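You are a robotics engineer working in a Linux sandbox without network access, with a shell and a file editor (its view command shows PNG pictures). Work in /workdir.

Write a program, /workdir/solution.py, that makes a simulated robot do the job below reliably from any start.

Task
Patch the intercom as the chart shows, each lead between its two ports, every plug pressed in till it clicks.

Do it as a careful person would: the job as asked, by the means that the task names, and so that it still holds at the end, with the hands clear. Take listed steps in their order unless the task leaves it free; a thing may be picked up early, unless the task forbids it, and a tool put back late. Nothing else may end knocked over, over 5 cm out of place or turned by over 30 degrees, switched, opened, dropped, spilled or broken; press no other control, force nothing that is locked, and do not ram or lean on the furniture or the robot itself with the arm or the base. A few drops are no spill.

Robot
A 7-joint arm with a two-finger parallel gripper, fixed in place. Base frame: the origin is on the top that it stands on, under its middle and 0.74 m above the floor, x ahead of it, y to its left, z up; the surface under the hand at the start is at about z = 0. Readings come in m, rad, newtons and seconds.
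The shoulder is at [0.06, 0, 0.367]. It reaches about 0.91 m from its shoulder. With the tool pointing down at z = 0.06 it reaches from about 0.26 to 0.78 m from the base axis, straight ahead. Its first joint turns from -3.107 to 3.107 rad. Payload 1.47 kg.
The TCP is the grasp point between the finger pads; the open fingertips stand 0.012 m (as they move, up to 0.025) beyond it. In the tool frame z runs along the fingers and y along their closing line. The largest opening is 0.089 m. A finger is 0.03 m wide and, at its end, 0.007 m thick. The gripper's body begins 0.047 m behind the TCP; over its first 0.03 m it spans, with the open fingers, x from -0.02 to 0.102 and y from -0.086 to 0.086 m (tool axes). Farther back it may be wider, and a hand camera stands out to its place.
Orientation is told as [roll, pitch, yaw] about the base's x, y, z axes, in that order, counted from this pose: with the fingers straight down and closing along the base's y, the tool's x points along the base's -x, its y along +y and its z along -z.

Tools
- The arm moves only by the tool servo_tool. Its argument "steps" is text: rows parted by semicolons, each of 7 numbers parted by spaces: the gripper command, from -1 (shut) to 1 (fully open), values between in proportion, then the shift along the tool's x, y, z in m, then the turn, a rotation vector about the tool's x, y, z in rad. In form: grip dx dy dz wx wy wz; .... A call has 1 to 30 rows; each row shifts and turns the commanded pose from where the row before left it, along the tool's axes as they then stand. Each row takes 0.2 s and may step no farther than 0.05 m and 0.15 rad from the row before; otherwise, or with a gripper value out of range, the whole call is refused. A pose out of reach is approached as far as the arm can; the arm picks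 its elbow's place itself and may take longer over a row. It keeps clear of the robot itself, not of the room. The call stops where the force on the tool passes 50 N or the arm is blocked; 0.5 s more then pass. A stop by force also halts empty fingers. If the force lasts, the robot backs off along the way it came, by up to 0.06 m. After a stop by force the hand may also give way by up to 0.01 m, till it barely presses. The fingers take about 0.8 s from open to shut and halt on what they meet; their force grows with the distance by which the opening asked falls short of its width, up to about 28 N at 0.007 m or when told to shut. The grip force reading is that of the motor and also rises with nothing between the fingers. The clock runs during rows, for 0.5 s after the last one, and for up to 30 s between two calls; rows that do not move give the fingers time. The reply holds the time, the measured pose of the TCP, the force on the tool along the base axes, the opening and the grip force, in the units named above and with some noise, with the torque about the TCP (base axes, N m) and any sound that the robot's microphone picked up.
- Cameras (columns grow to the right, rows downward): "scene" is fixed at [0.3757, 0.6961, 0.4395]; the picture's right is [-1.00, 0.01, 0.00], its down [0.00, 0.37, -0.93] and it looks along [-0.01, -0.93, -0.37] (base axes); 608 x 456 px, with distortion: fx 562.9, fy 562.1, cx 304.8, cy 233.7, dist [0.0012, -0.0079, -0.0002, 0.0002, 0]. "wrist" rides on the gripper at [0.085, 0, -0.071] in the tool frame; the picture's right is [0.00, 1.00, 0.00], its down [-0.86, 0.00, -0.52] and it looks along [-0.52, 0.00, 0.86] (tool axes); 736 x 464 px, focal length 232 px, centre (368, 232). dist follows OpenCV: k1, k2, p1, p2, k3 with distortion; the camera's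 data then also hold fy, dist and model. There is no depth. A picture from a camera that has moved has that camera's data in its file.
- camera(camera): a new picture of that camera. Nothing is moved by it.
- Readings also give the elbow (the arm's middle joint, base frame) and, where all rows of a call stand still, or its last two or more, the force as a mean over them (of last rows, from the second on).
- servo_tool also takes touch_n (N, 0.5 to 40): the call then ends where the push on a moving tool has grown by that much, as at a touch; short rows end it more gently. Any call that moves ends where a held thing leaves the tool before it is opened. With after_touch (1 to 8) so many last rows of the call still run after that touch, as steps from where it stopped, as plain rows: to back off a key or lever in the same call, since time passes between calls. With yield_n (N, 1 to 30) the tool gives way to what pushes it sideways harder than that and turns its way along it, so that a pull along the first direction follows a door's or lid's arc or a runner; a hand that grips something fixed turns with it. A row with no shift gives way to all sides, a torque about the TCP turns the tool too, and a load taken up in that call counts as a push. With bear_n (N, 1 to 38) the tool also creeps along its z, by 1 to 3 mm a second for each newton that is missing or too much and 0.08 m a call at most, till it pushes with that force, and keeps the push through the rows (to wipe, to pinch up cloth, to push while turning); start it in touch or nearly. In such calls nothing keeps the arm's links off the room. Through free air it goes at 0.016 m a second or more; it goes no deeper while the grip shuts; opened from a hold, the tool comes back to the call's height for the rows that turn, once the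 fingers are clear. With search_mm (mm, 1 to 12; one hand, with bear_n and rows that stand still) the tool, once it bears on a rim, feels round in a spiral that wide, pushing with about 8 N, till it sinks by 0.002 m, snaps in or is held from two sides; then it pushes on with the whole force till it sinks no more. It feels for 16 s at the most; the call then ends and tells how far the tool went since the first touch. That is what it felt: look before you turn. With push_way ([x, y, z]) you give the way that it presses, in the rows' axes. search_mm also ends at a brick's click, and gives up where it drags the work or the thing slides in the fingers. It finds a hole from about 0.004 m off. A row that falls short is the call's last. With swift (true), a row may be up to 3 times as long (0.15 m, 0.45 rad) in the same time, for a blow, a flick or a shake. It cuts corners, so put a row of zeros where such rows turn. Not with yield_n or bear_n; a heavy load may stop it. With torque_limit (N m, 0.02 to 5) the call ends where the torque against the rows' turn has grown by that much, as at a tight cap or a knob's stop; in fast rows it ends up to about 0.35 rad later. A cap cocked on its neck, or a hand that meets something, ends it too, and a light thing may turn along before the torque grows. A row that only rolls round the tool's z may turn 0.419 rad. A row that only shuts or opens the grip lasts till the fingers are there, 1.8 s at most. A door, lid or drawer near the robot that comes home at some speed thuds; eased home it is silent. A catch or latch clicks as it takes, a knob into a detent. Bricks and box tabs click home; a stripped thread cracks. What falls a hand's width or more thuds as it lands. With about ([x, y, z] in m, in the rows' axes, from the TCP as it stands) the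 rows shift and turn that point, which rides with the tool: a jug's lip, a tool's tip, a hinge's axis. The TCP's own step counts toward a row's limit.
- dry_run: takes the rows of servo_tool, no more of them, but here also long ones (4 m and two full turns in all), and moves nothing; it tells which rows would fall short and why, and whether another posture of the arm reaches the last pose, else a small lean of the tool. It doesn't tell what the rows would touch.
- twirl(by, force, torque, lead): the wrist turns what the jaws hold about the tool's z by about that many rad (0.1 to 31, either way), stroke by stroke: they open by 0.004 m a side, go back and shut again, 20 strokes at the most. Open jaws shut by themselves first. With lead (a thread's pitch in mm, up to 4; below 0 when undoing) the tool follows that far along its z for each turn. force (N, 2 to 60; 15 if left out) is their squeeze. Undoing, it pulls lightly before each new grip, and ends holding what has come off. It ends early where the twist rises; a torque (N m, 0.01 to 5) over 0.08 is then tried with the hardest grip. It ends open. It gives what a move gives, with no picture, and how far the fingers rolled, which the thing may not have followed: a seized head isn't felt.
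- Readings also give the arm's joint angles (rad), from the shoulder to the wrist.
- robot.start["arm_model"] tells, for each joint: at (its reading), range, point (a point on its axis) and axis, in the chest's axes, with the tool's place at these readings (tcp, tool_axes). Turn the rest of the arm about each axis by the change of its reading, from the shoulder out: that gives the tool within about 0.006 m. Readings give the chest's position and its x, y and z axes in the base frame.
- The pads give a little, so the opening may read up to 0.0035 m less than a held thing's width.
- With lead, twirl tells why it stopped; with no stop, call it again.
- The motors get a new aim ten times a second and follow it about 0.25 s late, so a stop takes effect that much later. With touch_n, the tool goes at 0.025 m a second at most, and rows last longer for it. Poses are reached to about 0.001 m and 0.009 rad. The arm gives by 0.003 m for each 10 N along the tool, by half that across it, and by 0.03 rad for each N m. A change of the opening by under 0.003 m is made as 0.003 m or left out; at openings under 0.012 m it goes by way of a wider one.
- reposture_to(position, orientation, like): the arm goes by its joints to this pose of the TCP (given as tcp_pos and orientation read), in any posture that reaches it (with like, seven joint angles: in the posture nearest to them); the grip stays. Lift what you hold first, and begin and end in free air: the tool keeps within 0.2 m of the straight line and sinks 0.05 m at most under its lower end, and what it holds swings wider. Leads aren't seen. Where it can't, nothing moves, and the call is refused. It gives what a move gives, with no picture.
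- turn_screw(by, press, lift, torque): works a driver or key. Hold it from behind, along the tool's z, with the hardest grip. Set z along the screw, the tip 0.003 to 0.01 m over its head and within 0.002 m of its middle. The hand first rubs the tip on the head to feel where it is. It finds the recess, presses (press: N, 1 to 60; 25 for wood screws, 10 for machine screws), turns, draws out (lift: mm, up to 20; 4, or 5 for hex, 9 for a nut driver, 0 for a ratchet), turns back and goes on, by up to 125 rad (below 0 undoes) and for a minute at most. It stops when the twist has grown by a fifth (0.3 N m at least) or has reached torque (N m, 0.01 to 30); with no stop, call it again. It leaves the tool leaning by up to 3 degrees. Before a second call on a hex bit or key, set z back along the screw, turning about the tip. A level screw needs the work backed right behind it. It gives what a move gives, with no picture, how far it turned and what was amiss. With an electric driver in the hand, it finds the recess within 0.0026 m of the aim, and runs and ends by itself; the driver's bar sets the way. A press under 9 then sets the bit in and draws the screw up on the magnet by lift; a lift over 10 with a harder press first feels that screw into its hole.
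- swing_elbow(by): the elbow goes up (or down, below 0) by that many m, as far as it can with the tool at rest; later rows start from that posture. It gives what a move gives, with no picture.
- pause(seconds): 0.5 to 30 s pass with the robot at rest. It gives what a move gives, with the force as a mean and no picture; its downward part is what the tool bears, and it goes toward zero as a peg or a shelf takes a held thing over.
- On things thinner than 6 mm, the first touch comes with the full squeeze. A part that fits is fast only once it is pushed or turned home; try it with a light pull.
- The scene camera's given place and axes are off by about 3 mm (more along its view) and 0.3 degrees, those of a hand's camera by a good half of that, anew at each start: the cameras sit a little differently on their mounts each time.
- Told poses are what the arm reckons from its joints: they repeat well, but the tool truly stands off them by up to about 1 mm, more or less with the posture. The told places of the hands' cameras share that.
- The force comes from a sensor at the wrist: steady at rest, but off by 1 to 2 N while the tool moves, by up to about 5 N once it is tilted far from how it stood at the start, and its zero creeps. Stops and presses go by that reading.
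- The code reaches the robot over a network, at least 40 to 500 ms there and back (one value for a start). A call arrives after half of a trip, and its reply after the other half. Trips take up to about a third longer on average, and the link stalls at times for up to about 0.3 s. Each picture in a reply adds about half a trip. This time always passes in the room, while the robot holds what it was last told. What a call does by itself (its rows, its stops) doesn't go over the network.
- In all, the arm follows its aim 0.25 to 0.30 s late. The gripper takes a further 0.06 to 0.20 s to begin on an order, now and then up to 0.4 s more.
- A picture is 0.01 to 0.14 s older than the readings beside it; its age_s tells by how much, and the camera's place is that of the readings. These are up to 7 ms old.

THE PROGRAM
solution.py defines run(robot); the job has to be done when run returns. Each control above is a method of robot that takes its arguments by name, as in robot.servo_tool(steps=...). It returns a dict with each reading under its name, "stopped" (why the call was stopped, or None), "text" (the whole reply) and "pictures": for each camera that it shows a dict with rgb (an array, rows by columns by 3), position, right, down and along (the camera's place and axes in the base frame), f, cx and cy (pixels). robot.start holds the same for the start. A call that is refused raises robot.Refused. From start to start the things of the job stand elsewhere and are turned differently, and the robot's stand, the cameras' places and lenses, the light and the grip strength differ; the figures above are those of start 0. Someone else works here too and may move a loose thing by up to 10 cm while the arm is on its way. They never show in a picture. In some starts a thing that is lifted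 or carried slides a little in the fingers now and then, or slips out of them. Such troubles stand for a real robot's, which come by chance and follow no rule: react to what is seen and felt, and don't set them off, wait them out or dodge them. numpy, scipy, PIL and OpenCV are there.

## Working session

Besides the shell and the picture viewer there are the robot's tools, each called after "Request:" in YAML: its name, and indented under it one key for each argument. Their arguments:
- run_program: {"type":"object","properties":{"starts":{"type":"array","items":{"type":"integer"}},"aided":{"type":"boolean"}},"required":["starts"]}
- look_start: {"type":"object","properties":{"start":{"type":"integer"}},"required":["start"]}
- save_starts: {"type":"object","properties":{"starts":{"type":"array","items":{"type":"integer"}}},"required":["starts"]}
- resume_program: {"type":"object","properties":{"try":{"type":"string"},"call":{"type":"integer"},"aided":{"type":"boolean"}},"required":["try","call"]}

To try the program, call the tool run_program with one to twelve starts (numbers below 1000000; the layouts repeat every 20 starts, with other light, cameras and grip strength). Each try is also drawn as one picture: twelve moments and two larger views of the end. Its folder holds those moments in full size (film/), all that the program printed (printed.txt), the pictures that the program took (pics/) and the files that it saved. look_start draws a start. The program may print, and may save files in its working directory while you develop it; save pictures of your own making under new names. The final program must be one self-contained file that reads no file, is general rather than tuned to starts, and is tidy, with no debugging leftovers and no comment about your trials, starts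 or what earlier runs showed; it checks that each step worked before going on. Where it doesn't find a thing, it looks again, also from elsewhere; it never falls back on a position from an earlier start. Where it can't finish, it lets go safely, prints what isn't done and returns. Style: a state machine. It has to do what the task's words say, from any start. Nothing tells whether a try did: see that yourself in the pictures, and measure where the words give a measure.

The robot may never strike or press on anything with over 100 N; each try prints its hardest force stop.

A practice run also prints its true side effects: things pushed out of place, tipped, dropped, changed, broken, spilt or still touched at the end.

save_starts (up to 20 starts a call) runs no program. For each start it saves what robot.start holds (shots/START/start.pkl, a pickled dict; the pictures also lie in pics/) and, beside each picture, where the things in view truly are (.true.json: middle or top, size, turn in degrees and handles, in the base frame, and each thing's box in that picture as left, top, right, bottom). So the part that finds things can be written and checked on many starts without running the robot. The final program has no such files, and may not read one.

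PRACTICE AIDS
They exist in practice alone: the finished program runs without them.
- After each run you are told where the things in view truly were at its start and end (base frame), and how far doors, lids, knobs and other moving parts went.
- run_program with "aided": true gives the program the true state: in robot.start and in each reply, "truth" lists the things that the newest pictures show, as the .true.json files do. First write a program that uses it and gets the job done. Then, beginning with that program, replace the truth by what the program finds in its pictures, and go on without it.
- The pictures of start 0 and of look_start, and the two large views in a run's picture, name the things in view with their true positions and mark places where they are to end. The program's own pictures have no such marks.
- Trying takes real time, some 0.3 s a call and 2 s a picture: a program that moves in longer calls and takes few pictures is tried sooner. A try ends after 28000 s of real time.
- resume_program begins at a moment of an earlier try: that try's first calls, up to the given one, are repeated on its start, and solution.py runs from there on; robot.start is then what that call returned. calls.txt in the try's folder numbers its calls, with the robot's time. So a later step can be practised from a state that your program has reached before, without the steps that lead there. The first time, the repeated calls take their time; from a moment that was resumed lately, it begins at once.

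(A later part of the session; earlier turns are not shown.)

```bash
cd /workdir && cat src/i_job.py
```

```text
# ------------------------------------------------------------------------------------------- the job

HOVER = 0.03
SUNK = 0.0055
UNPLUGGING_FORCE = 16


class State(enum.Enum):
    FIND_BOXES = enum.auto()
    MEASURE_BOXES = enum.auto()
    READ_CHART = enum.auto()
    CHOOSE = enum.auto()
    FIND_PLUG = enum.auto()
    FIND_CABLE = enum.auto()
    UNPLUG = enum.auto()
    GRASP = enum.auto()
    MOVE_LEAD = enum.auto()
    STAND_UP = enum.auto()
    BRING = enum.auto()
    FEEL_LID = enum.auto()
    SWEEP = enum.auto()
    PRESS = enum.auto()
    SHOVE = enum.auto()
    RELEASE = enum.auto()
    PUT_DOWN = enum.auto()
    INSPECT = enum.auto()
    DONE = enum.auto()


class Job(Pilot):
    """The state machine: each state is the method of its name, and returns the next state."""

    PATIENCE = 20

    def __init__(self, robot):
        super().__init__(robot)
        self.visits = collections.Counter()
        self.survey = []
        self.wiring = {}
        self.one_way = set()
        self.last_seen = {}
        self.attempts = collections.Counter()
        self.tried = collections.defaultdict(list)
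        self.laid = collections.defaultdict(list)
        self.snags = collections.Counter()
        self.unplugged = collections.Counter()
        self.pops_looked_into = 0
        self.colour = self.port = self.taken = self.grip = self.load = None
        self.plugs, self.plug_views, self.grasps = [], [], []
        self.seating_axes = self.sweep_way = self.lid_view = None
        self.touched = []
        self.rounds = collections.Counter()
        self.mishaps = collections.Counter()

    def work(self):
        state = State.FIND_BOXES
        while state is not State.DONE:
            self.visits[state] += 1
            self.rounds[state] += 1
            state = getattr(self, state.name.lower())()

    def open_ports(self):
        return {key: colour for key, colour in self.wiring.items() if key not in self.site.seated}

    def port_point(self, key=None):
        box, index = key or self.port
        return self.site.boxes[box].ports[index]

    def other_end(self):
        """The port in which the present lead's other plug is home, if it is."""
        return next((key for key, colour in self.site.seated.items() if colour == self.colour), None)

    def anchor(self):
        return None if self.other_end() is None else self.port_point(self.other_end())

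    def holding(self):
        return self.arm.opening > 0.0115

    # ---- getting to know the site

    def find_boxes(self):
        rings = ((-66, -22, 22, 66), (-88, -44, 0, 44, 88), (-55, -11, 33, 77))
        if self.visits[State.FIND_BOXES] > len(rings):
            return State.DONE
        self.survey += self.overview(rings[self.visits[State.FIND_BOXES] - 1])
        boxes = find_boxes(self.survey) if self.survey else None
        if boxes is None:
            return State.FIND_BOXES
        lid = boxes[0].point(grid([0.012, 0.02], np.linspace(-0.12, 0.12, 20), [0.015]))
        self.white = np.median(np.vstack([view.sample(view.rgb, lid[None])[0][view.pick(view.clear, lid) > 0] for view in self.survey]), 0)
        for view in self.survey:
            view.sort_colours(self.white)
        chart = find_chart(self.survey, boxes[1])
        if chart is None:
            return State.FIND_BOXES
        self.site.boxes, self.site.chart = boxes, chart
        self.arm.jaws(LOOKING_OPENING)
        return State.MEASURE_BOXES

    def measure_boxes(self):
        site, side = self.site, np.sign(self.arm.position[1]) or 1
        middle, facing = site.between_boxes() + 0.04 * UP, site.boxes[0].pose[2]
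        views = [self.look(middle, 0.23, 0.09, yaw=facing + side * angle, toward=UP) for angle in (1.57, 0, -1.57, -2.9)]
        views = [view for view in views if view is not None]
        result = survey_boxes(views, site.boxes) if len(views) > 1 else None
        self.survey += views
        if result is None:
            return State.FIND_BOXES
        site.boxes, self.mount = result
        for view in self.survey:
            view.remount(self.mount)
        return State.READ_CHART

    def read_chart(self):
        site, visit = self.site, self.visits[State.READ_CHART]
        if visit > 1:
            left = (0.03, 0.15, -0.09, 0.03)[visit % 4]
            target = placed(site.chart[None], [on_chart(left, 0.11)])[0, 0]
            view = self.look(target, 0.3, 0.1, yaw=site.chart[2] + (2.6, -2.6, 1.57, -1.57)[visit % 4],
                             toward=unit(UP - 0.7 * heading(site.chart[2])))
            self.survey += [view] * (view is not None)
        chart = find_chart(self.survey, site.boxes[1])
        wiring = None if chart is None else read_chart(self.survey, chart, site.boxes)
        if wiring is None:
            return State.READ_CHART if visit < 9 else State.DONE
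        site.chart = chart
        self.wiring = {(box, port): colour for colour, ports in wiring.items() for box, port in enumerate(ports)}
        self.one_way = {key for key in self.wiring if not seatings(site, key, Grip((0.006, GRIP_DEPTH), 0, False, 1))}
        for colour in wiring:
            self.last_seen[colour] = plug_spots(self.survey, colour, site)[:1]
        self.views.extend(self.survey[:4])
        self.survey = []
        return State.CHOOSE

    # ---- getting hold of a plug

    def choose(self):
        """Takes the port to fill next.

        A begun lead is finished first. Those on the robot's side of the boxes, where its hand has least room, come
        before the others, and on each side the nearest. A lead begins at an awkward port if it has one, else at the nearer one."""
        site = self.site
        left = {key: colour for key, colour in self.open_ports().items() if self.attempts[colour] < self.PATIENCE}
        if not left or self.arm.pops > self.pops_looked_into:
            return State.INSPECT
        middle, row = site.between_boxes(), site.boxes[0].axes[:, 1]
        aside = {colour: next(((spot - middle) @ row for spot in self.last_seen[colour]), 0.6) for colour in left.values()}

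        def lead_cost(colour):
            far_side = aside[colour] * ((site.chain.foot - middle) @ row) < 0
            return abs(aside[colour]) + far_side + 4 * (self.attempts[colour] // 10) - 3 * (colour in site.seated.values())

        def port_cost(key):
            way = (self.last_seen[self.colour] or [middle])[0] - self.port_point(key)
            return abs(way @ row) + 0.3 * np.linalg.norm(way) - (key in self.one_way)

        self.colour = min(aside, key=lead_cost)
        self.port = min((key for key in left if left[key] == self.colour), key=port_cost)
        self.attempts[self.colour] += 1
        for record in (self.rounds, self.mishaps, self.touched):
            record.clear()
        stuck = self.attempts[self.colour] % 7 == 0 and self.other_end() is not None and self.unplugged[self.colour] < 2
        return State.UNPLUG if stuck else State.FIND_PLUG

    def likely_spots(self):
        """Places where the lead's loose plugs may be, from ever wider looks."""
        site, colour, anchor = self.site, self.colour, self.anchor()
        middle, row = site.between_boxes(), site.boxes[0].axes[:, 1]
        for spot in self.last_seen[colour]:
            view = self.look(spot, 0.3, 0.08)
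            yield from sorted(plug_spots([view], colour, site)[:3] if view else [], key=lambda seen: np.linalg.norm(seen - spot))
        for target in (middle + 0.2 * row, middle, middle - 0.2 * row) if anchor is not None else ():
            view = self.look(target, 0.33, 0.12)
            yield from plug_spots([view], colour, site)[:2] if view else []
        for view in self.overview((-80, -40, 0, 40, 80)):
            yield from plug_spots([view], colour, site)[:2]

    def locate_plugs(self):
        """The lead's loose plugs at the first likely spot that has any, and the views taken there."""
        site, colour, anchor = self.site, self.colour, self.anchor()
        visited = []
        for spot in self.likely_spots():
            if all(np.linalg.norm(spot - earlier) > 0.04 for earlier in visited) and (anchor is None or np.linalg.norm(spot - anchor) < 0.45):
                visited.append(spot)
                views = [self.views[-1]]
                for count in (2, 1, 1):
                    views += self.look_round(spot, count, views)
                    for first in range(max(len(views) - 1, 1)):
                        plugs = find_plugs(views[first:], colour, site, spot)
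                        if plugs:
                            self.last_seen[colour] = [plugs[0].middle]
                            return plugs, views[first:]
                    if not any(np.linalg.norm(other - spot) < 0.08 for other in plug_spots(views[-3:], colour, site)):
                        break
        self.last_seen[colour] = visited[:1]
        return [], []

    def find_plug(self):
        """Finds a loose plug of the lead, and decides whether it can be taken as it lies."""
        site, colour = self.site, self.colour
        plugs, self.plug_views = self.locate_plugs()
        if not plugs:
            return State.CHOOSE
        found = clutter(self.plug_views, site, plugs, plugs[0].middle, 0.1, 0.1)
        self.plugs = [plug for plug in plugs if np.linalg.norm(plug.tip - self.port_point() + 0.007 * UP) < 0.009] or plugs
        self.grasps = [option for plug in self.plugs
                       for option in self.rated(plug, plug_grasps(site, self.port, plug, *split(found, colour, plug)))]
        return State.GRASP if any(cost < DETOUR_COST + 0.5 for cost, _ in self.grasps) else State.FIND_CABLE

    def find_cable(self):
        """Traces the cable of a plug that is hard to get at, for places to draw it out by."""
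        site, colour = self.site, self.colour
        middle = (self.plugs[0].middle - 0.07 * self.plugs[0].nose) * [1, 1, 0] + 0.045 * UP
        views = self.plug_views[-3:] + self.look_round(middle, 4, half_size=0.1, distance=0.25)
        found = clutter(views, site, self.plugs, middle, 0.15, 0.19)
        for plug in self.plugs:
            self.grasps += self.rated(plug, cable_grasps(site, colour, plug, *split(found, colour, plug)))
        return State.GRASP if self.grasps else State.CHOOSE

    def unplug(self):
        """Pulls out the first plug of a lead whose second one cannot be got at, to draw the lead clear and begin anew."""
        site, key, nothing = self.site, self.other_end(), np.zeros((0, 3))
        self.unplugged[self.colour] += 1
        self.last_seen[self.colour], plug = [self.port_point(key)], seated_plug(site, key)
        del site.seated[key]
        self.grasps = list(self.rated(plug, plug_grasps(site, key, plug, nothing, nothing)))
        return State.GRASP if self.grasps else State.FIND_PLUG

    def rated(self, plug, options):
        """Grasps for a plug, the dearer for each one at the same spot that has come to nothing."""
        for cost, grasp in options:
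            grasp.plug = plug
            yield cost + 1.3 * sum(np.linalg.norm(grasp.spot - earlier) < 0.012 for earlier in self.tried[self.colour]), grasp

    def still_there(self, plug):
        view = self.picture()
        across = np.linalg.svd(unit(plug.middle - view.position)[None])[2][1:]
        shift = shift_seen([view], self.colour, plug, self.site, across)
        return shift is not None and np.linalg.norm(shift) < 0.004

    def grasp(self):
        """Shuts the fingers by the first of the planned grasps that the hand gets to, and tells by their opening what they hold."""
        arm, options = self.arm, sorted(self.grasps, key=lambda option: option[0])[:12]
        grasp = next((grasp for cost, grasp in options if cost < options[0][0] + 1 and self.travel(grasp.hover)), None)
        self.tried[self.colour].append((grasp or options[0][1]).spot)
        if grasp is None or grasp.grip is not None and not self.still_there(grasp.plug):
            return State.CHOOSE
        arm.set_jaws(grasp.opening)
        arm.follow([grasp.near, (grasp.pose[0] - grasp.deeper * UP, grasp.pose[1])], step=0.004, touch_n=5)
        short, self.taken = (grasp.pose[0] - arm.position) @ arm.axes, grasp
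        if np.linalg.norm(short) < 0.007:
            calm = arm.jaws(0)
            if grasp.grip is not None and calm and self.holding() and arm.opening < 0.0225:
                self.grip = grasp.grip.moved(short)
                self.load = self.grip.plug()
                lifted = self.lift(UNPLUGGING_FORCE if grasp.plug.nose[2] < -0.9 else SNAG_FORCE)
                if not lifted or self.rounds[State.UNPLUG] or self.grip.pivot[1] > SHALLOWEST_GRIP:
                    return State.MOVE_LEAD
                return State.STAND_UP
            if grasp.grip is None and 0.001 < arm.opening < 0.0225:
                side = np.copysign(1, grasp.toward @ arm.axes[:, 0])
                self.load = Grip((0, GRIP_DEPTH - 0.003), side * np.pi / 2, True, side).plug()
                self.lift(SNAG_FORCE)
                return State.MOVE_LEAD
            arm.jaws(grasp.opening)
        arm.follow([(arm.aim[0] - 0.004 * arm.axes[:, 2], arm.aim[1])])
        arm.follow([grasp.near, grasp.hover], touch_n=SNAG_FORCE)
        arm.jaws(LOOKING_OPENING)
        return State.CHOOSE

    def lift(self, tug):
        """Raises what has just been grasped a little, with a force of up to `tug`; true if it came."""
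        self.arm.shift(0.003 * UP)
        return self.arm.shift(0.015 * UP, step=0.005, touch_n=tug)

    def move_lead(self):
        """Takes a plug that cannot be stood up as it is held, or its cable, to open table."""
        self.lay(self.load, self.taken.trailing, whole_lead=self.rounds[State.UNPLUG] > 0)
        return State.FIND_PLUG if self.rounds[State.MOVE_LEAD] + self.rounds[State.UNPLUG] < 2 else State.CHOOSE

    # ---- with something in the fingers

    def way_to(self, goals, cloud, trailing=0.0):
        """The number of the first goal to which what is held can be carried, and the way; higher after a snag."""
        arm, anchor = self.arm, self.anchor()
        tether = None if anchor is None else (anchor + 0.04 * UP, CABLE_LENGTH + 0.01 - 1.1 * trailing)
        extra_height = 0.7 * trailing + 0.04 * (self.snags[self.colour] % 3)
        for above in (CABLES,) if anchor is None else (CABLES, None):
            for index, goal in enumerate(goals):
                way = self.site.carriage(arm.aim, goal, cloud, arm.angles[6], tether, extra_height, above)
                if way is not None:
                    return index, way
        return None, None

    def carry_to(self, goals):
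        """Takes the held plug to one of the goals, going back and trying anew where its lead catches; that goal's number or None."""
        cloud = cloud_with(self.grip.plug())
        for _ in range(2):
            index, way = self.way_to(goals, cloud)
            if way is None or self.carry(way, goals[index], cloud):
                return index
            if not self.holding():
                break
            self.snags[self.colour] += 1
            self.retreat(way)
        return None

    def lay(self, held, trailing=0.0, whole_lead=False):
        """Lays down what the fingers hold, given as a plug in the tool frame, and lets go of it.

        A pinched cable's plug is `trailing` far off. A whole lead is lifted clear and taken well away from the boxes."""
        arm, site, anchor, cloud = self.arm, self.site, self.anchor(), cloud_with(held)
        now, slack = held.carried(arm.position, arm.axes), CABLE_LENGTH - 0.035 - trailing
        if anchor is not None:
            cable = anchor, slack, slack + 0.01
        else:
            cable = (site.between_boxes(), 0.36, 1) if whole_lead else (now.middle - 0.12 * now.nose, 0.16, 1)
        places = resting_places(site, self.views, now, trailing, self.port_point(), *cable, self.laid[self.colour])
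        goals = laying_poses(site, held, trailing, places)
        index, way = self.way_to(goals, cloud, 0.25 if whole_lead else trailing)
        if way is not None and not self.carry(way, goals[index], cloud):
            self.snags[self.colour] += 1
        if arm.opening > 0.001:
            drops = np.arange(0.002, 0.4, 0.002)
            free = site.clearance(*stacked((arm.aim[0] - drop * UP, arm.aim[1]) for drop in drops), cloud) > -0.001
            arm.shift(-0.002 * np.argmin(free) * UP, step=0.004, touch_n=3)
        now = held.carried(arm.position, arm.axes)
        self.last_seen[self.colour] = [now.middle + 0.8 * trailing * now.nose]
        self.laid[self.colour] += self.last_seen[self.colour]
        self.let_go()

    def let_go(self):
        """Opens the fingers and rises till no cable can still hang on the hand unfelt."""
        arm, anchor = self.arm, self.anchor()
        arm.jaws(max(arm.opening + 0.008, 0.022))
        if self.climb(TAUT_HEIGHT) and self.colour in self.open_ports().values():
            spare = 0 if anchor is None else (CABLE_LENGTH + 0.03) ** 2 - np.sum((arm.position - anchor)[:2] ** 2)
            heights = np.arange(0.075 + np.sqrt(max(spare, 0)), TAUT_HEIGHT, -0.03)
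            height = next((height for height in heights if self.has_room(arm.aim, LOOKING_OPENING, height)), TAUT_HEIGHT)
            self.spread(height)
            self.climb(height)

    def stand_up(self):
        """Turns the plug upright in the fingers by pushing its nose against a wall of a box."""
        arm, site, grip = self.arm, self.site, self.grip
        by_faces = arm.opening < 0.017
        grip.wide = arm.opening > 0.015 if by_faces else grip.wide
        slants = [slant for slant, _ in seatings(site, self.port, grip)]
        if not slants or not self.holding():
            return State.PUT_DOWN
        if min(abs(grip.slant - slant) for slant in slants) < 0.08 and abs(grip.slant) < abs(slants[0]) + 0.15:
            return State.BRING if by_faces else State.PUT_DOWN
        if self.rounds[State.STAND_UP] > 4:
            return State.PUT_DOWN
        goal = min(slants, key=lambda slant: abs(slant) + 0.1 * abs(slant - grip.slant))
        places = list(itertools.islice(pivots(site, self.views, grip, goal, arm.aim, self.port, self.anchor(), self.touched), 5))
        index = self.carry_to([(position + 0.03 * UP, axes) for position, axes in (place.pose(grip, -0.01) for place in places)])
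        if index is None or not self.holding():
            return State.PUT_DOWN
        place, idle = places[index], arm.rest()
        self.touched.append(place.spot)
        if self.touch_wall(place, idle):
            self.turn_on_wall(place, goal, idle)
        away, axes = arm.position - 0.008 * place.inward, arm.aim[1]
        arm.follow([(away, axes), (away, axes), (away + 0.02 * UP, axes)], step=0.01)
        return State.STAND_UP

    def touch_wall(self, place, idle):
        """Brings the nose lightly to the wall and corrects the grip by where that is felt; true if it is about as expected."""
        arm, grip = self.arm, self.grip
        if not arm.follow([place.pose(grip, -0.009)], step=0.005, touch_n=4):
            return False
        arm.follow([place.pose(grip, 0.012)], step=0.002, touch_n=2.5)
        for _ in range(4):
            if (idle - arm.rest()) @ place.inward > 1.5:
                early = -place.beyond(grip, arm.position, arm.axes)
                if abs(early) > 0.004 * self.rounds[State.STAND_UP]:
                    break
                sideways = abs((arm.axes @ grip.plug().nose) @ place.inward)
                self.grip = grip.moved(np.interp(sideways, (0.6, 0.9), (0.6, 1)) * early * place.inward @ arm.axes)
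                self.grip = self.grip.at(place.slant_felt(self.grip, arm.position, arm.axes))
                return True
            arm.shift(0.0015 * place.inward)
        return False

    def turn_on_wall(self, place, goal, idle):
        """Loads the nose against the wall, then leads the hand round it; the arm's give is carried along."""
        arm, first = self.arm, place.side * (self.grip.slant - goal)
        load = np.interp(abs((arm.axes @ self.grip.plug().nose) @ place.inward), (0.7, 0.9), (8, 15))
        for _ in range(20):
            left, push = place.side * (self.grip.slant - goal), (idle - arm.force) @ place.inward
            if left < 0.025 or push > 30:
                break
            give = (arm.aim[0] - arm.position) @ place.inward
            if push < load and left > first - 0.06:
                pose = place.pose(self.grip, give + min(0.004, 0.025 * left))
            else:
                pose = place.pose(self.grip.at(goal + place.side * max(left - 0.25, 0.25 * left - 0.01)), give)
            if not arm.follow([pose], step=0.003, touch_n=15) or (idle - arm.force) @ place.inward < 1.5:
                break
            self.grip = self.grip.at(place.slant_felt(self.grip, arm.position, arm.axes))
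            if left - 0.01 < place.side * (self.grip.slant - goal) < 0.06:
                break

    def tip_at(self, point, axes=None):
        """The tool's pose at which the held plug's tip is at a point."""
        axes = self.seating_axes if axes is None else axes
        return point - axes @ self.grip.plug().tip, axes

    def bring(self):
        """Carries the upright plug to just over its port."""
        arm, grip = self.arm, self.grip
        options = []
        for slant, yaw in seatings(self.site, self.port, grip, grip.slant + np.array([0, 0.04, -0.04, 0.08, -0.08])):
            pose = self.tip_at(self.port_point() + HOVER * UP, pointing_down(yaw, slant))
            options.append((8 * abs(slant - grip.slant) + 0.1 * abs(arm.chain.roll(*pose) - arm.angles[6]), pose))
        goals = [pose for _, pose in sorted(options, key=lambda option: option[0])[:4]]
        index = self.carry_to(goals) if self.rounds[State.BRING] <= 3 else None
        if index is None:
            return State.PUT_DOWN
        self.seating_axes = goals[index][1]
        return State.FEEL_LID

    def room_along(self, way, reach):
        """Whether the hand has room with the plug's tip on the lid, that far along a way from the port."""
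        return self.site.clearance(*stacked([self.tip_at(self.port_point() + reach * way)]), hand_cloud(0.016))[0] > -0.002

    def feel_lid(self):
        """Sets the plug on the lid beside the port, where no cable shows, and so learns how it sits in the fingers."""
        arm, site, port = self.arm, self.site, self.port_point()
        hover = self.tip_at(port + HOVER * UP)
        arm.follow([at_height(arm.aim, hover[0][2]), hover], step=0.01)
        if not self.holding() or self.rounds[State.FEEL_LID] > 12 or self.rounds[State.PRESS] > 4 or self.mishaps["missed"] > 2:
            return State.PUT_DOWN
        view = self.lid_view = self.picture()
        held = self.grip.plug().carried(arm.position, arm.axes).block
        view.blank(view.coloured, Block(held.middle, held.axes, held.half + 0.004))
        if self.mishaps["crowded"]:
            view.coloured -= np.minimum(view.coloured, view.colour[self.colour])
        ways = np.array([heading(site.boxes[self.port[0]].pose[2] + angle) for angle in np.arange(8) * np.pi / 4])
        costs = [0.3 * sum(np.linalg.norm(port - 0.016 * way - spot) < 0.014 for spot in self.touched[-3:])
                 + 9 * (not self.room_along(way, -0.016)) + 0.2 * (not self.room_along(way, 0.02)) for way in ways]
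        self.sweep_way = ways[np.argmin(busy([view], site, port - 0.016 * ways, 0.018) + costs)]
        start = port - 0.016 * self.sweep_way
        self.touched.append(start)
        if arm.follow([self.tip_at(start + HOVER * UP), self.tip_at(start + 0.012 * UP)], step=0.005, touch_n=4):
            if arm.follow([self.tip_at(start - 0.014 * UP)], step=0.002, touch_n=3):
                return State.PUT_DOWN
        slide = (arm.position + arm.axes @ self.grip.plug().tip - port)[2]
        self.grip = self.grip.slid(slide)
        if slide > 0.003:
            return State.FEEL_LID
        if self.grip.pivot[1] < DEEPEST_GRIP:
            return State.PUT_DOWN
        if self.mishaps["missed"]:
            seen = fit_held(view, self.colour, [self.grip.at(self.grip.slant + change) for change in np.arange(-0.6, 0.61, 0.02)])
            if seen is not None and abs(seen.slant - self.grip.slant) > 0.14:
                self.grip = seen
                return State.STAND_UP
        return State.SWEEP

    def sweep(self):
        """Slides the plug over the lid to its port; where a cable lies near, it first pushes that well away."""
        arm, port, way = self.arm, self.port_point(), self.sweep_way
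        crowded = busy([self.lid_view], self.site, port[None], 0.014)[0] > 0
        reach = next((reach for reach in (0.028, 0.02, 0.012) if self.room_along(way, reach)), 0)
        arm.follow([self.tip_at(port - 0.016 * way + 0.0002 * UP)] * 2)
        if crowded or self.mishaps["jammed"]:
            arm.follow([self.tip_at(port + reach * way + 0.0002 * UP)], step=0.004, touch_n=4)
            self.mishaps["crowded"] += crowded
            if crowded and self.mishaps["crowded"] < 3:
                return State.FEEL_LID
        return State.PRESS if arm.follow([self.tip_at(port + 0.0002 * UP)], step=0.004, touch_n=4) else State.FEEL_LID

    def press(self):
        """Sinks the nose into the port and pushes till it clicks, giving way to side forces and to the moment of a tilt."""
        arm, mouth, throat = self.arm, self.tip_at(self.port_point()), self.port_point() - 0.003 * UP
        idle, idle_torque, clicks = arm.rest(), arm.torque, arm.clicks
        arm.follow([at_height(mouth, mouth[0][2] - 0.016)], step=0.002, touch_n=7)
        if mouth[0][2] - arm.position[2] < SUNK:
            arm.bear_down(12, search_mm=4)
        if arm.clicks == clicks and (mouth[0][2] - arm.position[2] < SUNK or not self.holding()):
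            self.mishaps["missed"] += 1
            return State.FEEL_LID
        for step in range(24):
            (position, axes), force = arm.aim, arm.force - idle
            if arm.clicks > clicks or mouth[0][2] - arm.position[2] > 0.0155 or force[2] > 34:
                break
            moment = (arm.torque - idle_torque - np.cross(throat - arm.position, force)) @ axes
            swing = turn(axes @ np.clip(moment * [0.05, 0.5, 0.05], -0.04, 0.04))
            swung = throat + swing @ (position - throat), swing @ axes
            if self.site.clearance(*stacked([swung]), hand_cloud(0.016))[0] > -0.005 and np.linalg.norm(turn_between(mouth[1], swung[1])) < 0.33:
                position, axes = swung
            down = 0.0018 if np.linalg.norm(force[:2]) < 4.5 and (force[2] < 23 or step > 12) else 0.0003
            arm.follow([(position + np.clip(0.0006 * force, -0.002, 0.002) * [1, 1, 0] - down * UP, axes)] * 4)
        if arm.clicks > clicks:
            return State.RELEASE
        self.mishaps["jammed"] += 1
        return State.SHOVE if self.mishaps["jammed"] % 2 == 0 else State.FEEL_LID

    def shove(self):
        """Lets go of a plug that stands in its port but slips in the fingers, and pushes it home by its shoulders."""
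        arm, port, axes = self.arm, self.port_point(), self.seating_axes
        clicks, tips = arm.clicks, axes @ [self.grip.pivot[0], 0, FINGER_REACH]
        arm.follow([(arm.position, arm.aim[1])] * 2)
        arm.jaws(0.024)
        arm.follow([(port + 0.04 * UP - tips, axes)], step=0.005)
        arm.jaws(0.009)
        arm.follow([(port + 0.012 * UP - tips, axes)], step=0.001, touch_n=34)
        if arm.clicks > clicks:
            return State.RELEASE
        arm.follow([(port + 0.04 * UP - tips, axes)], step=0.005)
        arm.jaws(0.026)
        self.grip = self.grip.moved((GRIP_DEPTH - self.grip.pivot[1]) * UP)
        arm.follow([self.tip_at(port - 0.008 * UP)], step=0.004, touch_n=5)
        arm.jaws(0)
        return State.FEEL_LID

    def release(self):
        """Lets go of the plug that has clicked, and reckons where the lead's other end has been dragged."""
        arm, colour, port = self.arm, self.colour, self.port_point()
        self.site.seated[self.port] = colour
        for record in (self.attempts, self.tried, self.laid, self.snags):
            record.pop(colour, None)
        self.last_seen[colour] = [(port + (spot - port) * min(1, 0.26 / np.linalg.norm(spot - port))) * [1, 1, 0]
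                                  for spot in self.last_seen[colour]]
        arm.follow([(arm.position, arm.aim[1])] * 2)
        self.let_go()
        return State.CHOOSE

    def put_down(self):
        if self.holding():
            self.lay(self.grip.plug())
        else:
            self.last_seen[self.colour] = [self.arm.position * [1, 1, 0]]
            self.let_go()
        return State.CHOOSE

    # ---- checking the work

    def inspect(self):
        """Looks whether all the plugs that have clicked are still home."""
        site = self.site
        self.pops_looked_into = self.arm.pops
        views = self.look_round(site.between_boxes() + 0.06 * UP, 4, half_size=0.07)
        for key, colour in list(site.seated.items()):
            rise = shift_seen(views, colour, seated_plug(site, key), site, UP[None]) if views else [0]
            if rise is None or rise[0] > 0.0035:
                del site.seated[key]
                self.last_seen[colour] = [self.port_point(key)]
        if self.visits[State.INSPECT] < 12 and any(self.attempts[colour] < self.PATIENCE for colour in self.open_ports().values()):
            return State.CHOOSE
        self.climb(0.28)
        return State.DONE


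def run(robot):
    job = Job(robot)
    job.work()
    for (box, port), colour in job.open_ports().items():
        print(f"Not done: the {colour} lead is not in port {port + 1} (from the left) of the {job.site.boxes[box].name} box.")
    if not job.wiring:
        print("Not done: the boxes or the chart could not be made out, so nothing was patched.")
```

```bash
cd /workdir && cat src/h_moves.py
```

```text
# ---------------------------------------------------------------------------------- moving and looking

SNAG_FORCE = 5
TUG_FORCE = 3
TAUT_HEIGHT = 0.235


class Pilot:
    """Takes the hand about the site and takes pictures there."""

    def __init__(self, robot):
        self.arm = Arm(robot)
        self.site = Site(self.arm.chain)
        self.mount, self.white = np.zeros(6), None
        self.views = collections.deque(maxlen=8)

    def picture(self):
        view = self.arm.picture()
        view.remount(self.mount)
        if self.white is not None:
            view.sort_colours(self.white)
            if self.arm.grip > -1:
                self.views.append(view)
        return view

    def straighten(self, cloud):
        """Brings the elbow back on top, where it has wandered and the hand has room to sway."""
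        arm, site = self.arm, self.site
        good, angles = site.reachable(*stacked([arm.aim]), 0.01)
        if good[0] and 0.35 < np.abs(angles[0] - arm.angles).max() < 4 and site.swing_is_clear([arm.angles, angles[0]], cloud, None):
            arm.reposture(arm.aim, angles[0])

    def has_room(self, pose, opening, height):
        """Whether the empty hand fits at a pose and from there straight up to a height."""
        poses = stacked(at_height(pose, level) for level in np.linspace(pose[0][2], max(height, pose[0][2]), 4))
        return self.site.clearance(*poses, hand_cloud(opening)).min() > 0 and self.site.reachable(*poses, -0.05)[0].all()

    def spread(self, height):
        """Opens the jaws as wide as there is room for on the way up to a height; cables then slide off the pads' ledges."""
        arm = self.arm
        arm.jaws(next((opening for opening in (FULL_OPENING, 0.07, 0.05) if self.has_room(arm.aim, opening, height)), LOOKING_OPENING))

    def slacken(self, origin, by):
        """Lowers the hand again on its way up from a pose."""
        arm = self.arm
        low = at_height(arm.aim, max(arm.position[2] - by, origin[0][2]))
        arm.shift(-0.002 * UP)
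        arm.follow([low], step=0.005, touch_n=2 * TUG_FORCE)

    def shrug(self, origin, side, height):
        """Dips the side of the hand on which a cable hangs, and draws back from under it."""
        arm = self.arm
        self.slacken(origin, 0.03)
        for scale in (1, 0.6, 0.3):
            pose = at_height(origin, arm.aim[0][2])[0] - 0.06 * scale * side, turn(0.45 * scale * np.cross(UP, side)) @ origin[1]
            if self.has_room(pose, LOOKING_OPENING, height):
                arm.set_jaws(LOOKING_OPENING)
                arm.follow([pose], step=0.005, touch_n=TUG_FORCE)
                break
        if arm.position[2] > origin[0][2] + 0.04:
            self.spread(height)

    def climb(self, height):
        """Takes the empty hand up to a height, feeling for a cable that has caught on it and shrugging that off; true if it got there."""
        arm, shrugs, caught_at = self.arm, 0, -1
        arm.shift(0.003 * UP)
        origin, idle_torque = arm.aim, arm.torque
        for _ in range(14):
            tug = TUG_FORCE + min(0.5 * shrugs, 1.5)
            if height - arm.aim[0][2] < 0.003 or arm.follow([at_height(arm.aim, height)], step=0.005, touch_n=tug):
                return True
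            if not arm.felt_something():
                break
            again, caught_at = abs(arm.position[2] - caught_at) < 0.012, arm.position[2]
            if again:
                self.shrug(origin, heading(bearing(np.cross(arm.torque - idle_torque, UP)) + 2.4 * max(shrugs - 1, 0)), height)
                shrugs += 1
            else:
                self.slacken(origin, 0.012)
        return False

    def travel(self, goal):
        """Takes the empty hand up out of the cables and by the joints to a pose; true if it got there."""
        arm = self.arm
        levels = self.site.levels(arm.aim, hand_cloud(LOOKING_OPENING), LOOPS)
        if len(levels) and levels[0] > arm.aim[0][2]:
            self.climb(levels[0] + 0.01)
        if abs(arm.opening - LOOKING_OPENING) > 0.005 and self.site.boxes:
            arm.jaws(LOOKING_OPENING)
        plan = self.site.swing(arm.angles, goal, LOOPS) or self.site.swing(arm.angles, goal, CABLES)
        if plan is None or not arm.swing(*plan):
            return False
        return np.linalg.norm(arm.aim[0] - goal[0]) < 0.004 or arm.follow([goal], step=0.02)

    def carry(self, way, goal, cloud):
        """Takes what is held slowly along a way and down to a pose; true if it got there."""
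        arm = self.arm
        for first in range(0, len(way), 14):
            if not arm.follow(way[first:first + 14], touch_n=SNAG_FORCE):
                return False
            self.straighten(cloud)
        return arm.follow([goal], touch_n=SNAG_FORCE)

    def retreat(self, way):
        """Goes back to the beginning of a way from where the hand has stopped on it."""
        arm = self.arm
        here = np.argmin([np.linalg.norm(position - arm.position) + 0.1 * np.linalg.norm(turn_between(axes, arm.axes)) for position, axes in way])
        arm.follow(way[:max(here, 1)][::-1], touch_n=2 * SNAG_FORCE)

    def look(self, target, distance, half_size, **wishes):
        """A picture of a target from the best place that the hand gets to, or None."""
        for goal in itertools.islice(self.site.viewpoints(target, distance, half_size, self.arm.aim, **wishes), 12):
            if self.travel(goal):
                return self.picture()
        return None

    def look_round(self, target, count, earlier=(), half_size=0.035, distance=0.22):
        """Pictures of a target from different sides."""
        views = []
        for _ in range(count):
            view = self.look(target, distance, half_size, earlier=[view.position for view in [*earlier, *views]])
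            views += [view] * (view is not None)
        return views

    def overview(self, bearings):
        """Pictures of the table from high up all round the robot."""
        arm = self.arm
        for angle in np.radians(sorted(bearings, reverse=bool(arm.position[1] > 0))):
            if self.travel((arm.chain.foot + 0.40 * heading(angle) + 0.36 * UP, pointing_down(angle, -0.35))):
                yield self.picture()
```

```bash
cd /workdir && cat dev/s_hi.py; python3 dev/s_hi.py 031 032 034; ls tries 2>/dev/null | tail -20; ls
```

```text
import sys,glob,pickle,numpy as np
exec(open('/workdir/dev/common.py').read())
for pre in sys.argv[1].split(','):
  for d in sorted(glob.glob(f'/workdir/runs/{pre}*')):
    H=collections.defaultdict(list)
    for f in sorted(glob.glob(d+'/*.pkl')):
        p=pickle.load(open(f,'rb'))
        if not p['seated']: continue
        B=[Box(q,n) for q,n in zip(p['boxes'],('room','exchange'))]
        for key,col in p['seated'].items():
            port=B[key[0]].ports[key[1]]
            for t in p['truth'] or []:
                if t['name']==col+' plug' and np.linalg.norm((t['centre']-port)[:2])<.005 and t['centre'][2]-port[2]<.02:
                    z=round((t['centre'][2]-port[2]-.012)*1000*2)/2; h=H[col[0]+str(key[0])]
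                    if not h or abs(h[-1][1]-z)>=1: h.append((f.split('/')[-1][:7],z,round(t['tilt'])))
    print(d[-11:],{k:v for k,v in H.items() if max(x[1] for x in v)>=1.5})
/031_start0 {}
031_start10 {'o1': [('046_rel', 0.0, 3), ('086_fee', 1.0, 7), ('091_ins', 2.0, 7)], 'b0': [('056_fin', 1.0, 2), ('079_rel', 2.0, 11), ('080_fin', 3.0, 9)], 'b1': [('072_rel', 0.0, 1), ('080_fin', 2.0, 4)]}
031_start11 {}
/031_start6 {'b0': [('015_rel', 1.0, 11), ('016_fin', 2.0, 7)]}
dev
pics
runs
shots
solution.py
src
src_v1
src_v2
src_v3
src_v4
src_v5
src_v6
start0
```

```bash
cd /workdir && cat src/a_geometry.py src/b_hand.py src/c_view.py
```

```text
"""Patches the intercom as its chart shows.

The wrist camera finds the two port boxes and reads the chart. Each plug is then located from
several views, gripped from above, stood upright in the fingers against a wall of a box, and pressed
into its port till it clicks. Lengths are in metres, angles in radians.
"""
import collections
import copy
import enum
import functools
import itertools

import cv2
import numpy as np
from scipy import ndimage
from scipy.optimize import least_squares, linear_sum_assignment
from scipy.sparse.csgraph import dijkstra
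from scipy.spatial.transform import Rotation

UP = np.array([0.0, 0.0, 1.0])
TOOL_AT_ZERO = np.diag([-1.0, 1.0, -1.0])


# ---------------------------------------------------------------------------------------- geometry

def unit(v):
    v = np.asarray(v, float)
    return v / np.maximum(np.linalg.norm(v, axis=-1, keepdims=True), 1e-12)


def turn(vector):
    return Rotation.from_rotvec(vector).as_matrix()


def turn_between(a, b):
    """Rotation vector, in the axes of a, that takes the orientation a to b."""
    return Rotation.from_matrix(a.T @ b).as_rotvec()


def heading(angle):
    return np.array([np.cos(angle), np.sin(angle), 0.0])


def bearing(v):
    return float(np.arctan2(v[1], v[0]))


def wrap(angle):
    return (angle + np.pi) % (2 * np.pi) - np.pi


def grid(*axes):
    return np.array(list(itertools.product(*axes)), float)


def tool_axes(nose, back, slant):
    """Tool orientation whose fingers stand `slant` off a plug's nose, the camera on the side `back`."""
    z = np.cos(slant) * nose - np.sin(slant) * back
    x = np.sin(slant) * nose + np.cos(slant) * back
    return np.column_stack([x, np.cross(z, x), z])


def pointing_down(yaw, lean=0.0):
    """Fingers down and the camera toward `yaw`; a lean above zero lowers the camera."""
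    return tool_axes(-UP, heading(yaw), lean)


def yaw_of(tools):
    """The turn about the vertical that is in tool orientations, whatever their lean."""
    quaternion = Rotation.from_matrix(tools @ pointing_down(0).T).as_quat()
    return wrap(2 * np.arctan2(quaternion[..., 2], quaternion[..., 3]))


def at_height(pose, height):
    return np.array([*pose[0][:2], height]), pose[1]


def stacked(poses):
    """The positions and the orientations of poses as two arrays."""
    return tuple(np.array(part) for part in zip(*poses))


class Block:
    """A cuboid: its middle, its axes as columns and its half sizes."""

    def __init__(self, middle, axes, half):
        self.middle, self.axes, self.half = np.asarray(middle, float), axes, np.asarray(half, float)

    def point(self, local):
        return self.middle + np.asarray(local, float) @ self.axes.T

    def local(self, points):
        return (points - self.middle) @ self.axes

    def corners(self):
        return self.point(grid(*[(-h, h) for h in self.half]))

    def distance(self, points):
        beyond = np.abs(self.local(points)) - self.half
        return np.linalg.norm(np.maximum(beyond, 0), axis=-1) + np.minimum(beyond.max(-1), 0)

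    def entry(self, origin, rays):
        """How far along each ray it enters the block; infinite where it misses."""
        start, way = self.local(origin), rays @ self.axes
        way = np.where(np.abs(way) < 1e-9, 1e-9, way)
        a, b = (-self.half - start) / way, (self.half - start) / way
        near, far = np.minimum(a, b).max(-1), np.maximum(a, b).min(-1)
        return np.where((near < far) & (near > 0), near, np.inf)


def best_of(score, guesses, spread, rounds=8, count=300, shrink=0.65):
    """Raises score(rows of parameters) by ever narrower random search from the best guesses."""
    random = np.random.default_rng(0)
    guesses = np.atleast_2d(np.asarray(guesses, float))
    values, spread = score(guesses), np.asarray(spread, float)
    for _ in range(rounds):
        elite = np.argsort(-values)[:max(1, count // 25)]
        trials = guesses[random.choice(elite, count)] + spread * random.normal(size=(count, len(spread)))
        guesses = np.vstack([guesses[elite], trials])
        values = np.concatenate([values[elite], score(trials)])
        spread = spread * shrink
    return guesses[np.argmax(values)], float(values.max())


# ------------------------------------------------------------------------------------ hand and arm

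FULL_OPENING = 0.089
FINGER_HALF_WIDTH = 0.015
FINGER_REACH = 0.025


def hand_parts(opening):
    """The hand as convex pieces in the tool frame: six of the fingers, then body, cap and camera."""
    inner = opening / 2
    joint_y = inner + 0.026
    joint_z = np.sqrt(0.055 ** 2 - (joint_y - 0.035) ** 2) - 0.091
    tip = joint_z + 0.061

    def prism(outline):
        return np.array([[side * x, y, z] for x, y, z in outline for side in (-1, 1)])

    finger = [
        prism([(.015, inner, tip), (.015, inner + .007, tip), (.016, inner + .009, tip - .02),
               (.016, inner + .012, tip - .045), (.016, inner, tip - .045)]),
        prism([(.012, inner + .004, tip - .036), (.012, inner + .018, tip - .036), (.01, joint_y + .008, joint_z + .004),
               (.01, joint_y + .008, joint_z - .006), (.012, inner + .004, joint_z - .006)]),
        prism([(.01, joint_y + .008, joint_z + .004), (.008, joint_y + .02, joint_z - .012), (.008, .048, -.085),
               (.012, .012, -.08), (.012, inner + .004, joint_z)])]
    body = np.array([[sx * x, sy * y, z] for x, y, z in [(.024, .044, -.045), (.032, .046, -.09), (.036, .036, -.15)]
                     for sx in (-1, 1) for sy in (-1, 1)])
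    cap = grid((-.059, -.036), (-.02, .02), (-.078, -.122))
    camera = np.array([[x, y, z] for x, z in [(.099, -.063), (.113, -.085), (.085, -.102), (.072, -.079)]
                       for y in (-.016, .016)])
    return finger + [part * [1, -1, 1] for part in finger] + [body, cap, camera]


@functools.lru_cache
def hand_cloud(opening):
    """Points all over the hand and the wrist, and how far each is to keep from things."""
    points, margins = [], []
    for index, part in enumerate(hand_parts(opening)):
        finger_end = index in (0, 3)
        cell = 0.008 if finger_end else 0.014
        spread = np.array([a + (b - a) * t for a, b in itertools.combinations(part, 2) for t in np.linspace(0, 1, 9)])
        spread = np.vstack([part, spread[np.unique(np.round(spread / cell), axis=0, return_index=True)[1]]])
        points.append(spread)
        margins.append(np.full(len(spread), 0.002 if finger_end else 0.006))
    points.append(grid([0], [0], np.arange(-0.29, -0.15, 0.02)))
    margins.append(np.full(len(points[-1]), 0.052))
    return np.vstack(points), np.concatenate(margins)


class Chain:
    """The arm's joints: which poses it reaches with the elbow on top, and at which angles."""

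    def __init__(self, start):
        model, chest = start["arm_model"], np.array(start["chest axes"], float)
        self.at, self.limits = np.array(model["at"], float), np.array(model["range"], float)
        self.points = np.array(model["point"]) @ chest + start["chest position"]
        self.tcp = np.array(model["tcp"]) @ chest + start["chest position"]
        self.axes = unit(np.array(model["axis"]) @ chest)
        self.tool = Rotation.from_matrix((np.array(model["tool_axes"]) @ chest).T).as_matrix()
        self.foot = self.points[0] * [1, 1, 0]

    def forward(self, angles):
        """TCP, tool axes, joint points and joint axes for rows of joint angles."""
        rotation, shift = np.tile(np.eye(3), (len(angles), 1, 1)), np.zeros((len(angles), 3))
        points, axes = [], []
        for point, axis, angle in zip(self.points, self.axes, (angles - self.at).T):
            points.append(rotation @ point + shift)
            axes.append(rotation @ axis)
            rotation = rotation @ turn(angle[:, None] * axis)
            shift = points[-1] - rotation @ point
        return rotation @ self.tcp + shift, rotation @ self.tool, np.stack(points, 1), np.stack(axes, 1)

    def roll(self, positions, tools):
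        """Roughly the last joint's angle at poses."""
        out = positions - 0.25 * tools[..., 2] - self.foot
        return wrap(np.arctan2(out[..., 1], out[..., 0]) - yaw_of(tools))

    def inverse(self, positions, tools):
        """Joint angles for poses, how far these stay inside their limits, and the joints' places."""
        out, free = positions - 0.25 * tools[:, :, 2] - self.foot, [0, 1, 3, 4, 5, 6]
        angles = np.tile([0, 0.4, 0, 2.2, 0, 0.9, 0], (len(positions), 1))
        angles[:, 0], angles[:, 6] = np.arctan2(out[:, 1], out[:, 0]), self.roll(positions, tools)
        for _ in range(40):
            tcp, tool, points, axes = self.forward(angles)
            error = np.hstack([positions - tcp, 0.3 * Rotation.from_matrix(tools @ tool.transpose(0, 2, 1)).as_rotvec()])
            if np.abs(error).max() < 2e-4:
                break
            rates = np.concatenate([np.cross(axes, tcp[:, None] - points), 0.3 * axes], -1)[:, free]
            step = np.linalg.solve(rates @ rates.transpose(0, 2, 1) + 1e-4 * np.eye(6), rates @ error[..., None])[..., 0]
            angles[:, free] += step / np.maximum(1, np.abs(step).max(1, keepdims=True) / 0.3)
        angles[:, 6] = wrap(angles[:, 6])
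        _, shoulder, _, elbow, forearm, wrist, flange = angles.T
        room = np.column_stack([angles - self.limits[:, 0], self.limits[:, 1] - angles, shoulder + 0.75, elbow - 0.55,
                                2.2 - np.abs(forearm), wrist - 0.05, 3.7 - np.abs(forearm + flange)])
        return angles, np.where(np.abs(error).max(1) < 2e-3, room.min(1), -1.0), points


class Arm:
    """The robot's controls, the pose that it was last told, and the sounds heard so far."""

    def __init__(self, robot):
        self.robot, self.chain, self.grip = robot, Chain(robot.start), 1.0
        self.clicks = self.pops = 0
        self.note(robot.start)
        self.aim = self.position, self.axes

    def note(self, reply):
        self.reply, self.position = reply, np.array(reply["tcp_pos"], float)
        self.axes = Rotation.from_euler("xyz", reply["orientation"]).as_matrix() @ TOOL_AT_ZERO
        self.opening, self.force = reply["gripper_width"], np.array(reply["wrist_force"], float)
        self.angles, self.torque = np.array(reply["joint angles"], float), np.array(reply["torque"], float)
        heard = str(reply.get("heard"))
        self.clicks += "snap" in heard or "click" in heard
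        self.pops += "pop" in heard

    def rows(self, poses, step, swivel):
        """Rows from the aim through the poses, each with the pose at which it ends."""
        (position, axes), rows = self.aim, []
        for goal, goal_axes in poses:
            shift, twist = goal - position, turn_between(axes, goal_axes)
            count = int(np.ceil(max(np.linalg.norm(shift) / step, np.linalg.norm(twist) / swivel, 1) - 1e-6))
            for _ in range(count):
                row = [self.grip, *(shift / count @ axes), *(twist / count)]
                position, axes = position + shift / count, axes @ turn(twist / count)
                rows.append((" ".join(f"{value:.6f}" for value in row), (position, axes)))
        return rows

    def follow(self, poses, step=0.03, swivel=0.065, **options):
        """Goes through the poses; true if nothing stopped it."""
        rows = self.rows(poses, step, swivel)
        for first in range(0, len(rows), 30):
            part = rows[first:first + 30]
            self.note(self.robot.servo_tool(steps="; ".join(text for text, _ in part), **options))
            self.aim = part[-1][1]
            give = 0.006 + 0.002 * np.linalg.norm(self.force)
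            astray = np.linalg.norm(self.position - self.aim[0]) > give or np.linalg.norm(turn_between(self.axes, self.aim[1])) > 0.08
            if self.reply["stopped"] or astray or "bear_n" in options:
                self.aim = self.position, self.axes
                return False
        return True

    def shift(self, by, **options):
        return self.follow([(self.aim[0] + by, self.aim[1])], **options)

    def rest(self):
        """Stands still, so that the force is read as a mean; that force."""
        self.follow([self.aim] * 3)
        return self.force

    def felt_something(self):
        """Whether the last move was ended by a force or by the loss of what was held."""
        return any(word in (self.reply["stopped"] or "") for word in ("force", "left", "blocked"))

    def set_jaws(self, opening):
        """The opening for the moves to come."""
        self.grip = float(np.clip(2 * opening / FULL_OPENING - 1, -1, 1))

    def jaws(self, opening):
        self.set_jaws(opening)
        return self.follow([self.aim])

    def bear_down(self, force, **options):
        """Creeps straight down till it pushes with a force."""
        self.follow([self.aim] * (3 if options else 10), bear_n=force, push_way=(-UP @ self.aim[1]).tolist(), **options)

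    def reposture(self, pose, like):
        """Goes by the joints to a pose, in the posture nearest to the given one."""
        orientation = Rotation.from_matrix(pose[1] @ TOOL_AT_ZERO).as_euler("xyz")
        try:
            self.note(self.robot.reposture_to(position=pose[0].tolist(), orientation=orientation.tolist(),
                                              like=np.clip(like, *self.chain.limits.T).tolist()))
        except self.robot.Refused:
            return False
        self.aim = self.position, self.axes
        return not self.reply["stopped"]

    def swing(self, postures, pose):
        """Goes by the joints through postures, of which the last is given more exactly as a pose."""
        stops = np.vstack([np.linspace(a, b, 2 + int(abs(b[0] - a[0]) / 0.9))[1:] for a, b in zip([self.angles, *postures], postures)])
        poses = list(zip(*self.chain.forward(stops)[:2]))
        return all(self.reposture(*stop) for stop in zip(poses[:-1] + [pose], stops))

    def picture(self):
        reply = self.robot.camera(camera="wrist")
        if "tcp_pos" in reply:
            self.note(reply)
        return View(reply["pictures"]["wrist"], self.position, self.axes, self.opening)


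# ---------------------------------------------------------------------------------------- pictures

# Hue (degrees), the hue's leeway and the saturation from which a pixel counts as of that colour.
COLOURS = {"red": (356, 15, 0.40), "orange": (23, 12, 0.46), "yellow": (49, 14, 0.44),
           "green": (135, 45, 0.27), "blue": (222, 22, 0.40)}


def ramp(value, width):
    return np.clip(0.5 + value / width, 0, 1)


class View:
    """One picture of the wrist camera."""

    def __init__(self, picture, tcp, axes, opening):
        self.rgb = np.asarray(picture["rgb"])[..., :3].astype(np.float32)
        self.grey = self.rgb.mean(-1)
        self.f, self.centre = picture["f"], np.array([picture["cx"], picture["cy"]])
        self.told_position = np.array(picture["position"], float)
        self.told_axes = Rotation.from_matrix(np.array([picture[k] for k in ("right", "down", "along")]).T).as_matrix()
        self.tcp, self.tool = tcp, axes
        self.remount(np.zeros(6))
        covered = np.zeros(self.grey.shape, np.uint8)
        for part in hand_parts(opening)[:7]:
            pixels, depth = self.project(tcp + part @ axes.T)
            pixels = pixels[depth > 0.008]
            cv2.fillConvexPoly(covered, cv2.convexHull(np.clip(pixels, -4000, 4000).astype(np.int32)), 1)
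        self.hand = covered
        self.clear = 1 - cv2.dilate(covered, np.ones((13, 13), np.uint8)).astype(np.float32)

    def remount(self, mount):
        """Corrects the told pose by the camera's shift and turn on its mount."""
        self.position = self.told_position + self.told_axes @ mount[:3]
        self.axes = self.told_axes @ turn(mount[3:])

    def project(self, points):
        local = (points - self.position) @ self.axes
        depth = local[..., 2]
        return self.centre + self.f * local[..., :2] / np.maximum(depth, 1e-3)[..., None], depth

    def rays(self, pixels):
        plane = (np.asarray(pixels, float) - self.centre) / self.f
        return np.concatenate([plane, np.ones_like(plane[..., :1])], -1) @ self.axes.T

    def sample(self, image, points):
        """Values of an image at an array (rows, columns, 3) of points; zero outside of it."""
        pixels = np.clip(self.project(points)[0], -10, 5000).astype(np.float32)
        return cv2.remap(image, pixels, None, cv2.INTER_LINEAR)

    def pick(self, image, points):
        """Values of an image at the pixels nearest to any number of points; zero outside of it."""
        pixels, depth = self.project(points)
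        column, row = np.clip(np.round(pixels) + 1, 0, np.array(image.shape[::-1]) + 1).astype(int).T
        return np.pad(image, 1)[row, column] * (depth > 0.01)

    def flatten(self, image, corner, column_step, row_step, size):
        """The image as it lies on a plane: pixel (column, row) is at corner plus so many steps."""
        lens = np.array([[self.f, 0, self.centre[0]], [0, self.f, self.centre[1]], [0, 0, 1]])
        mapping = lens @ self.axes.T @ np.column_stack([column_step, row_step, corner - self.position])
        flat = cv2.warpPerspective(image, mapping, size, flags=cv2.INTER_LINEAR | cv2.WARP_INVERSE_MAP)
        flat[mapping[2, 0] * np.arange(size[0]) + mapping[2, 1] * np.arange(size[1])[:, None] + mapping[2, 2] < 0.01] = 0
        return flat

    def sort_colours(self, white):
        """Works out how much each pixel is of each lead's colour."""
        balanced = cv2.GaussianBlur(self.rgb, (0, 0), 0.6) * (white.mean() / white).astype(np.float32)
        hue, saturation, value = cv2.split(cv2.cvtColor(balanced, cv2.COLOR_RGB2HSV))
        saturation = saturation * value / (value + 10)
        self.colour = {}
        for name, (middle, leeway, least) in COLOURS.items():
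            off = np.abs((hue - middle + 180) % 360 - 180)
            self.colour[name] = ramp(leeway - off, 6) * ramp(saturation - least, 0.24) * ramp(value - 16, 12)
        self.coloured = np.maximum.reduce(list(self.colour.values()))

    def blank(self, image, block):
        """Clears an image of this view's size where a block shows."""
        cv2.fillConvexPoly(image, cv2.convexHull(self.project(block.corners())[0].astype(np.int32)), 0)
```

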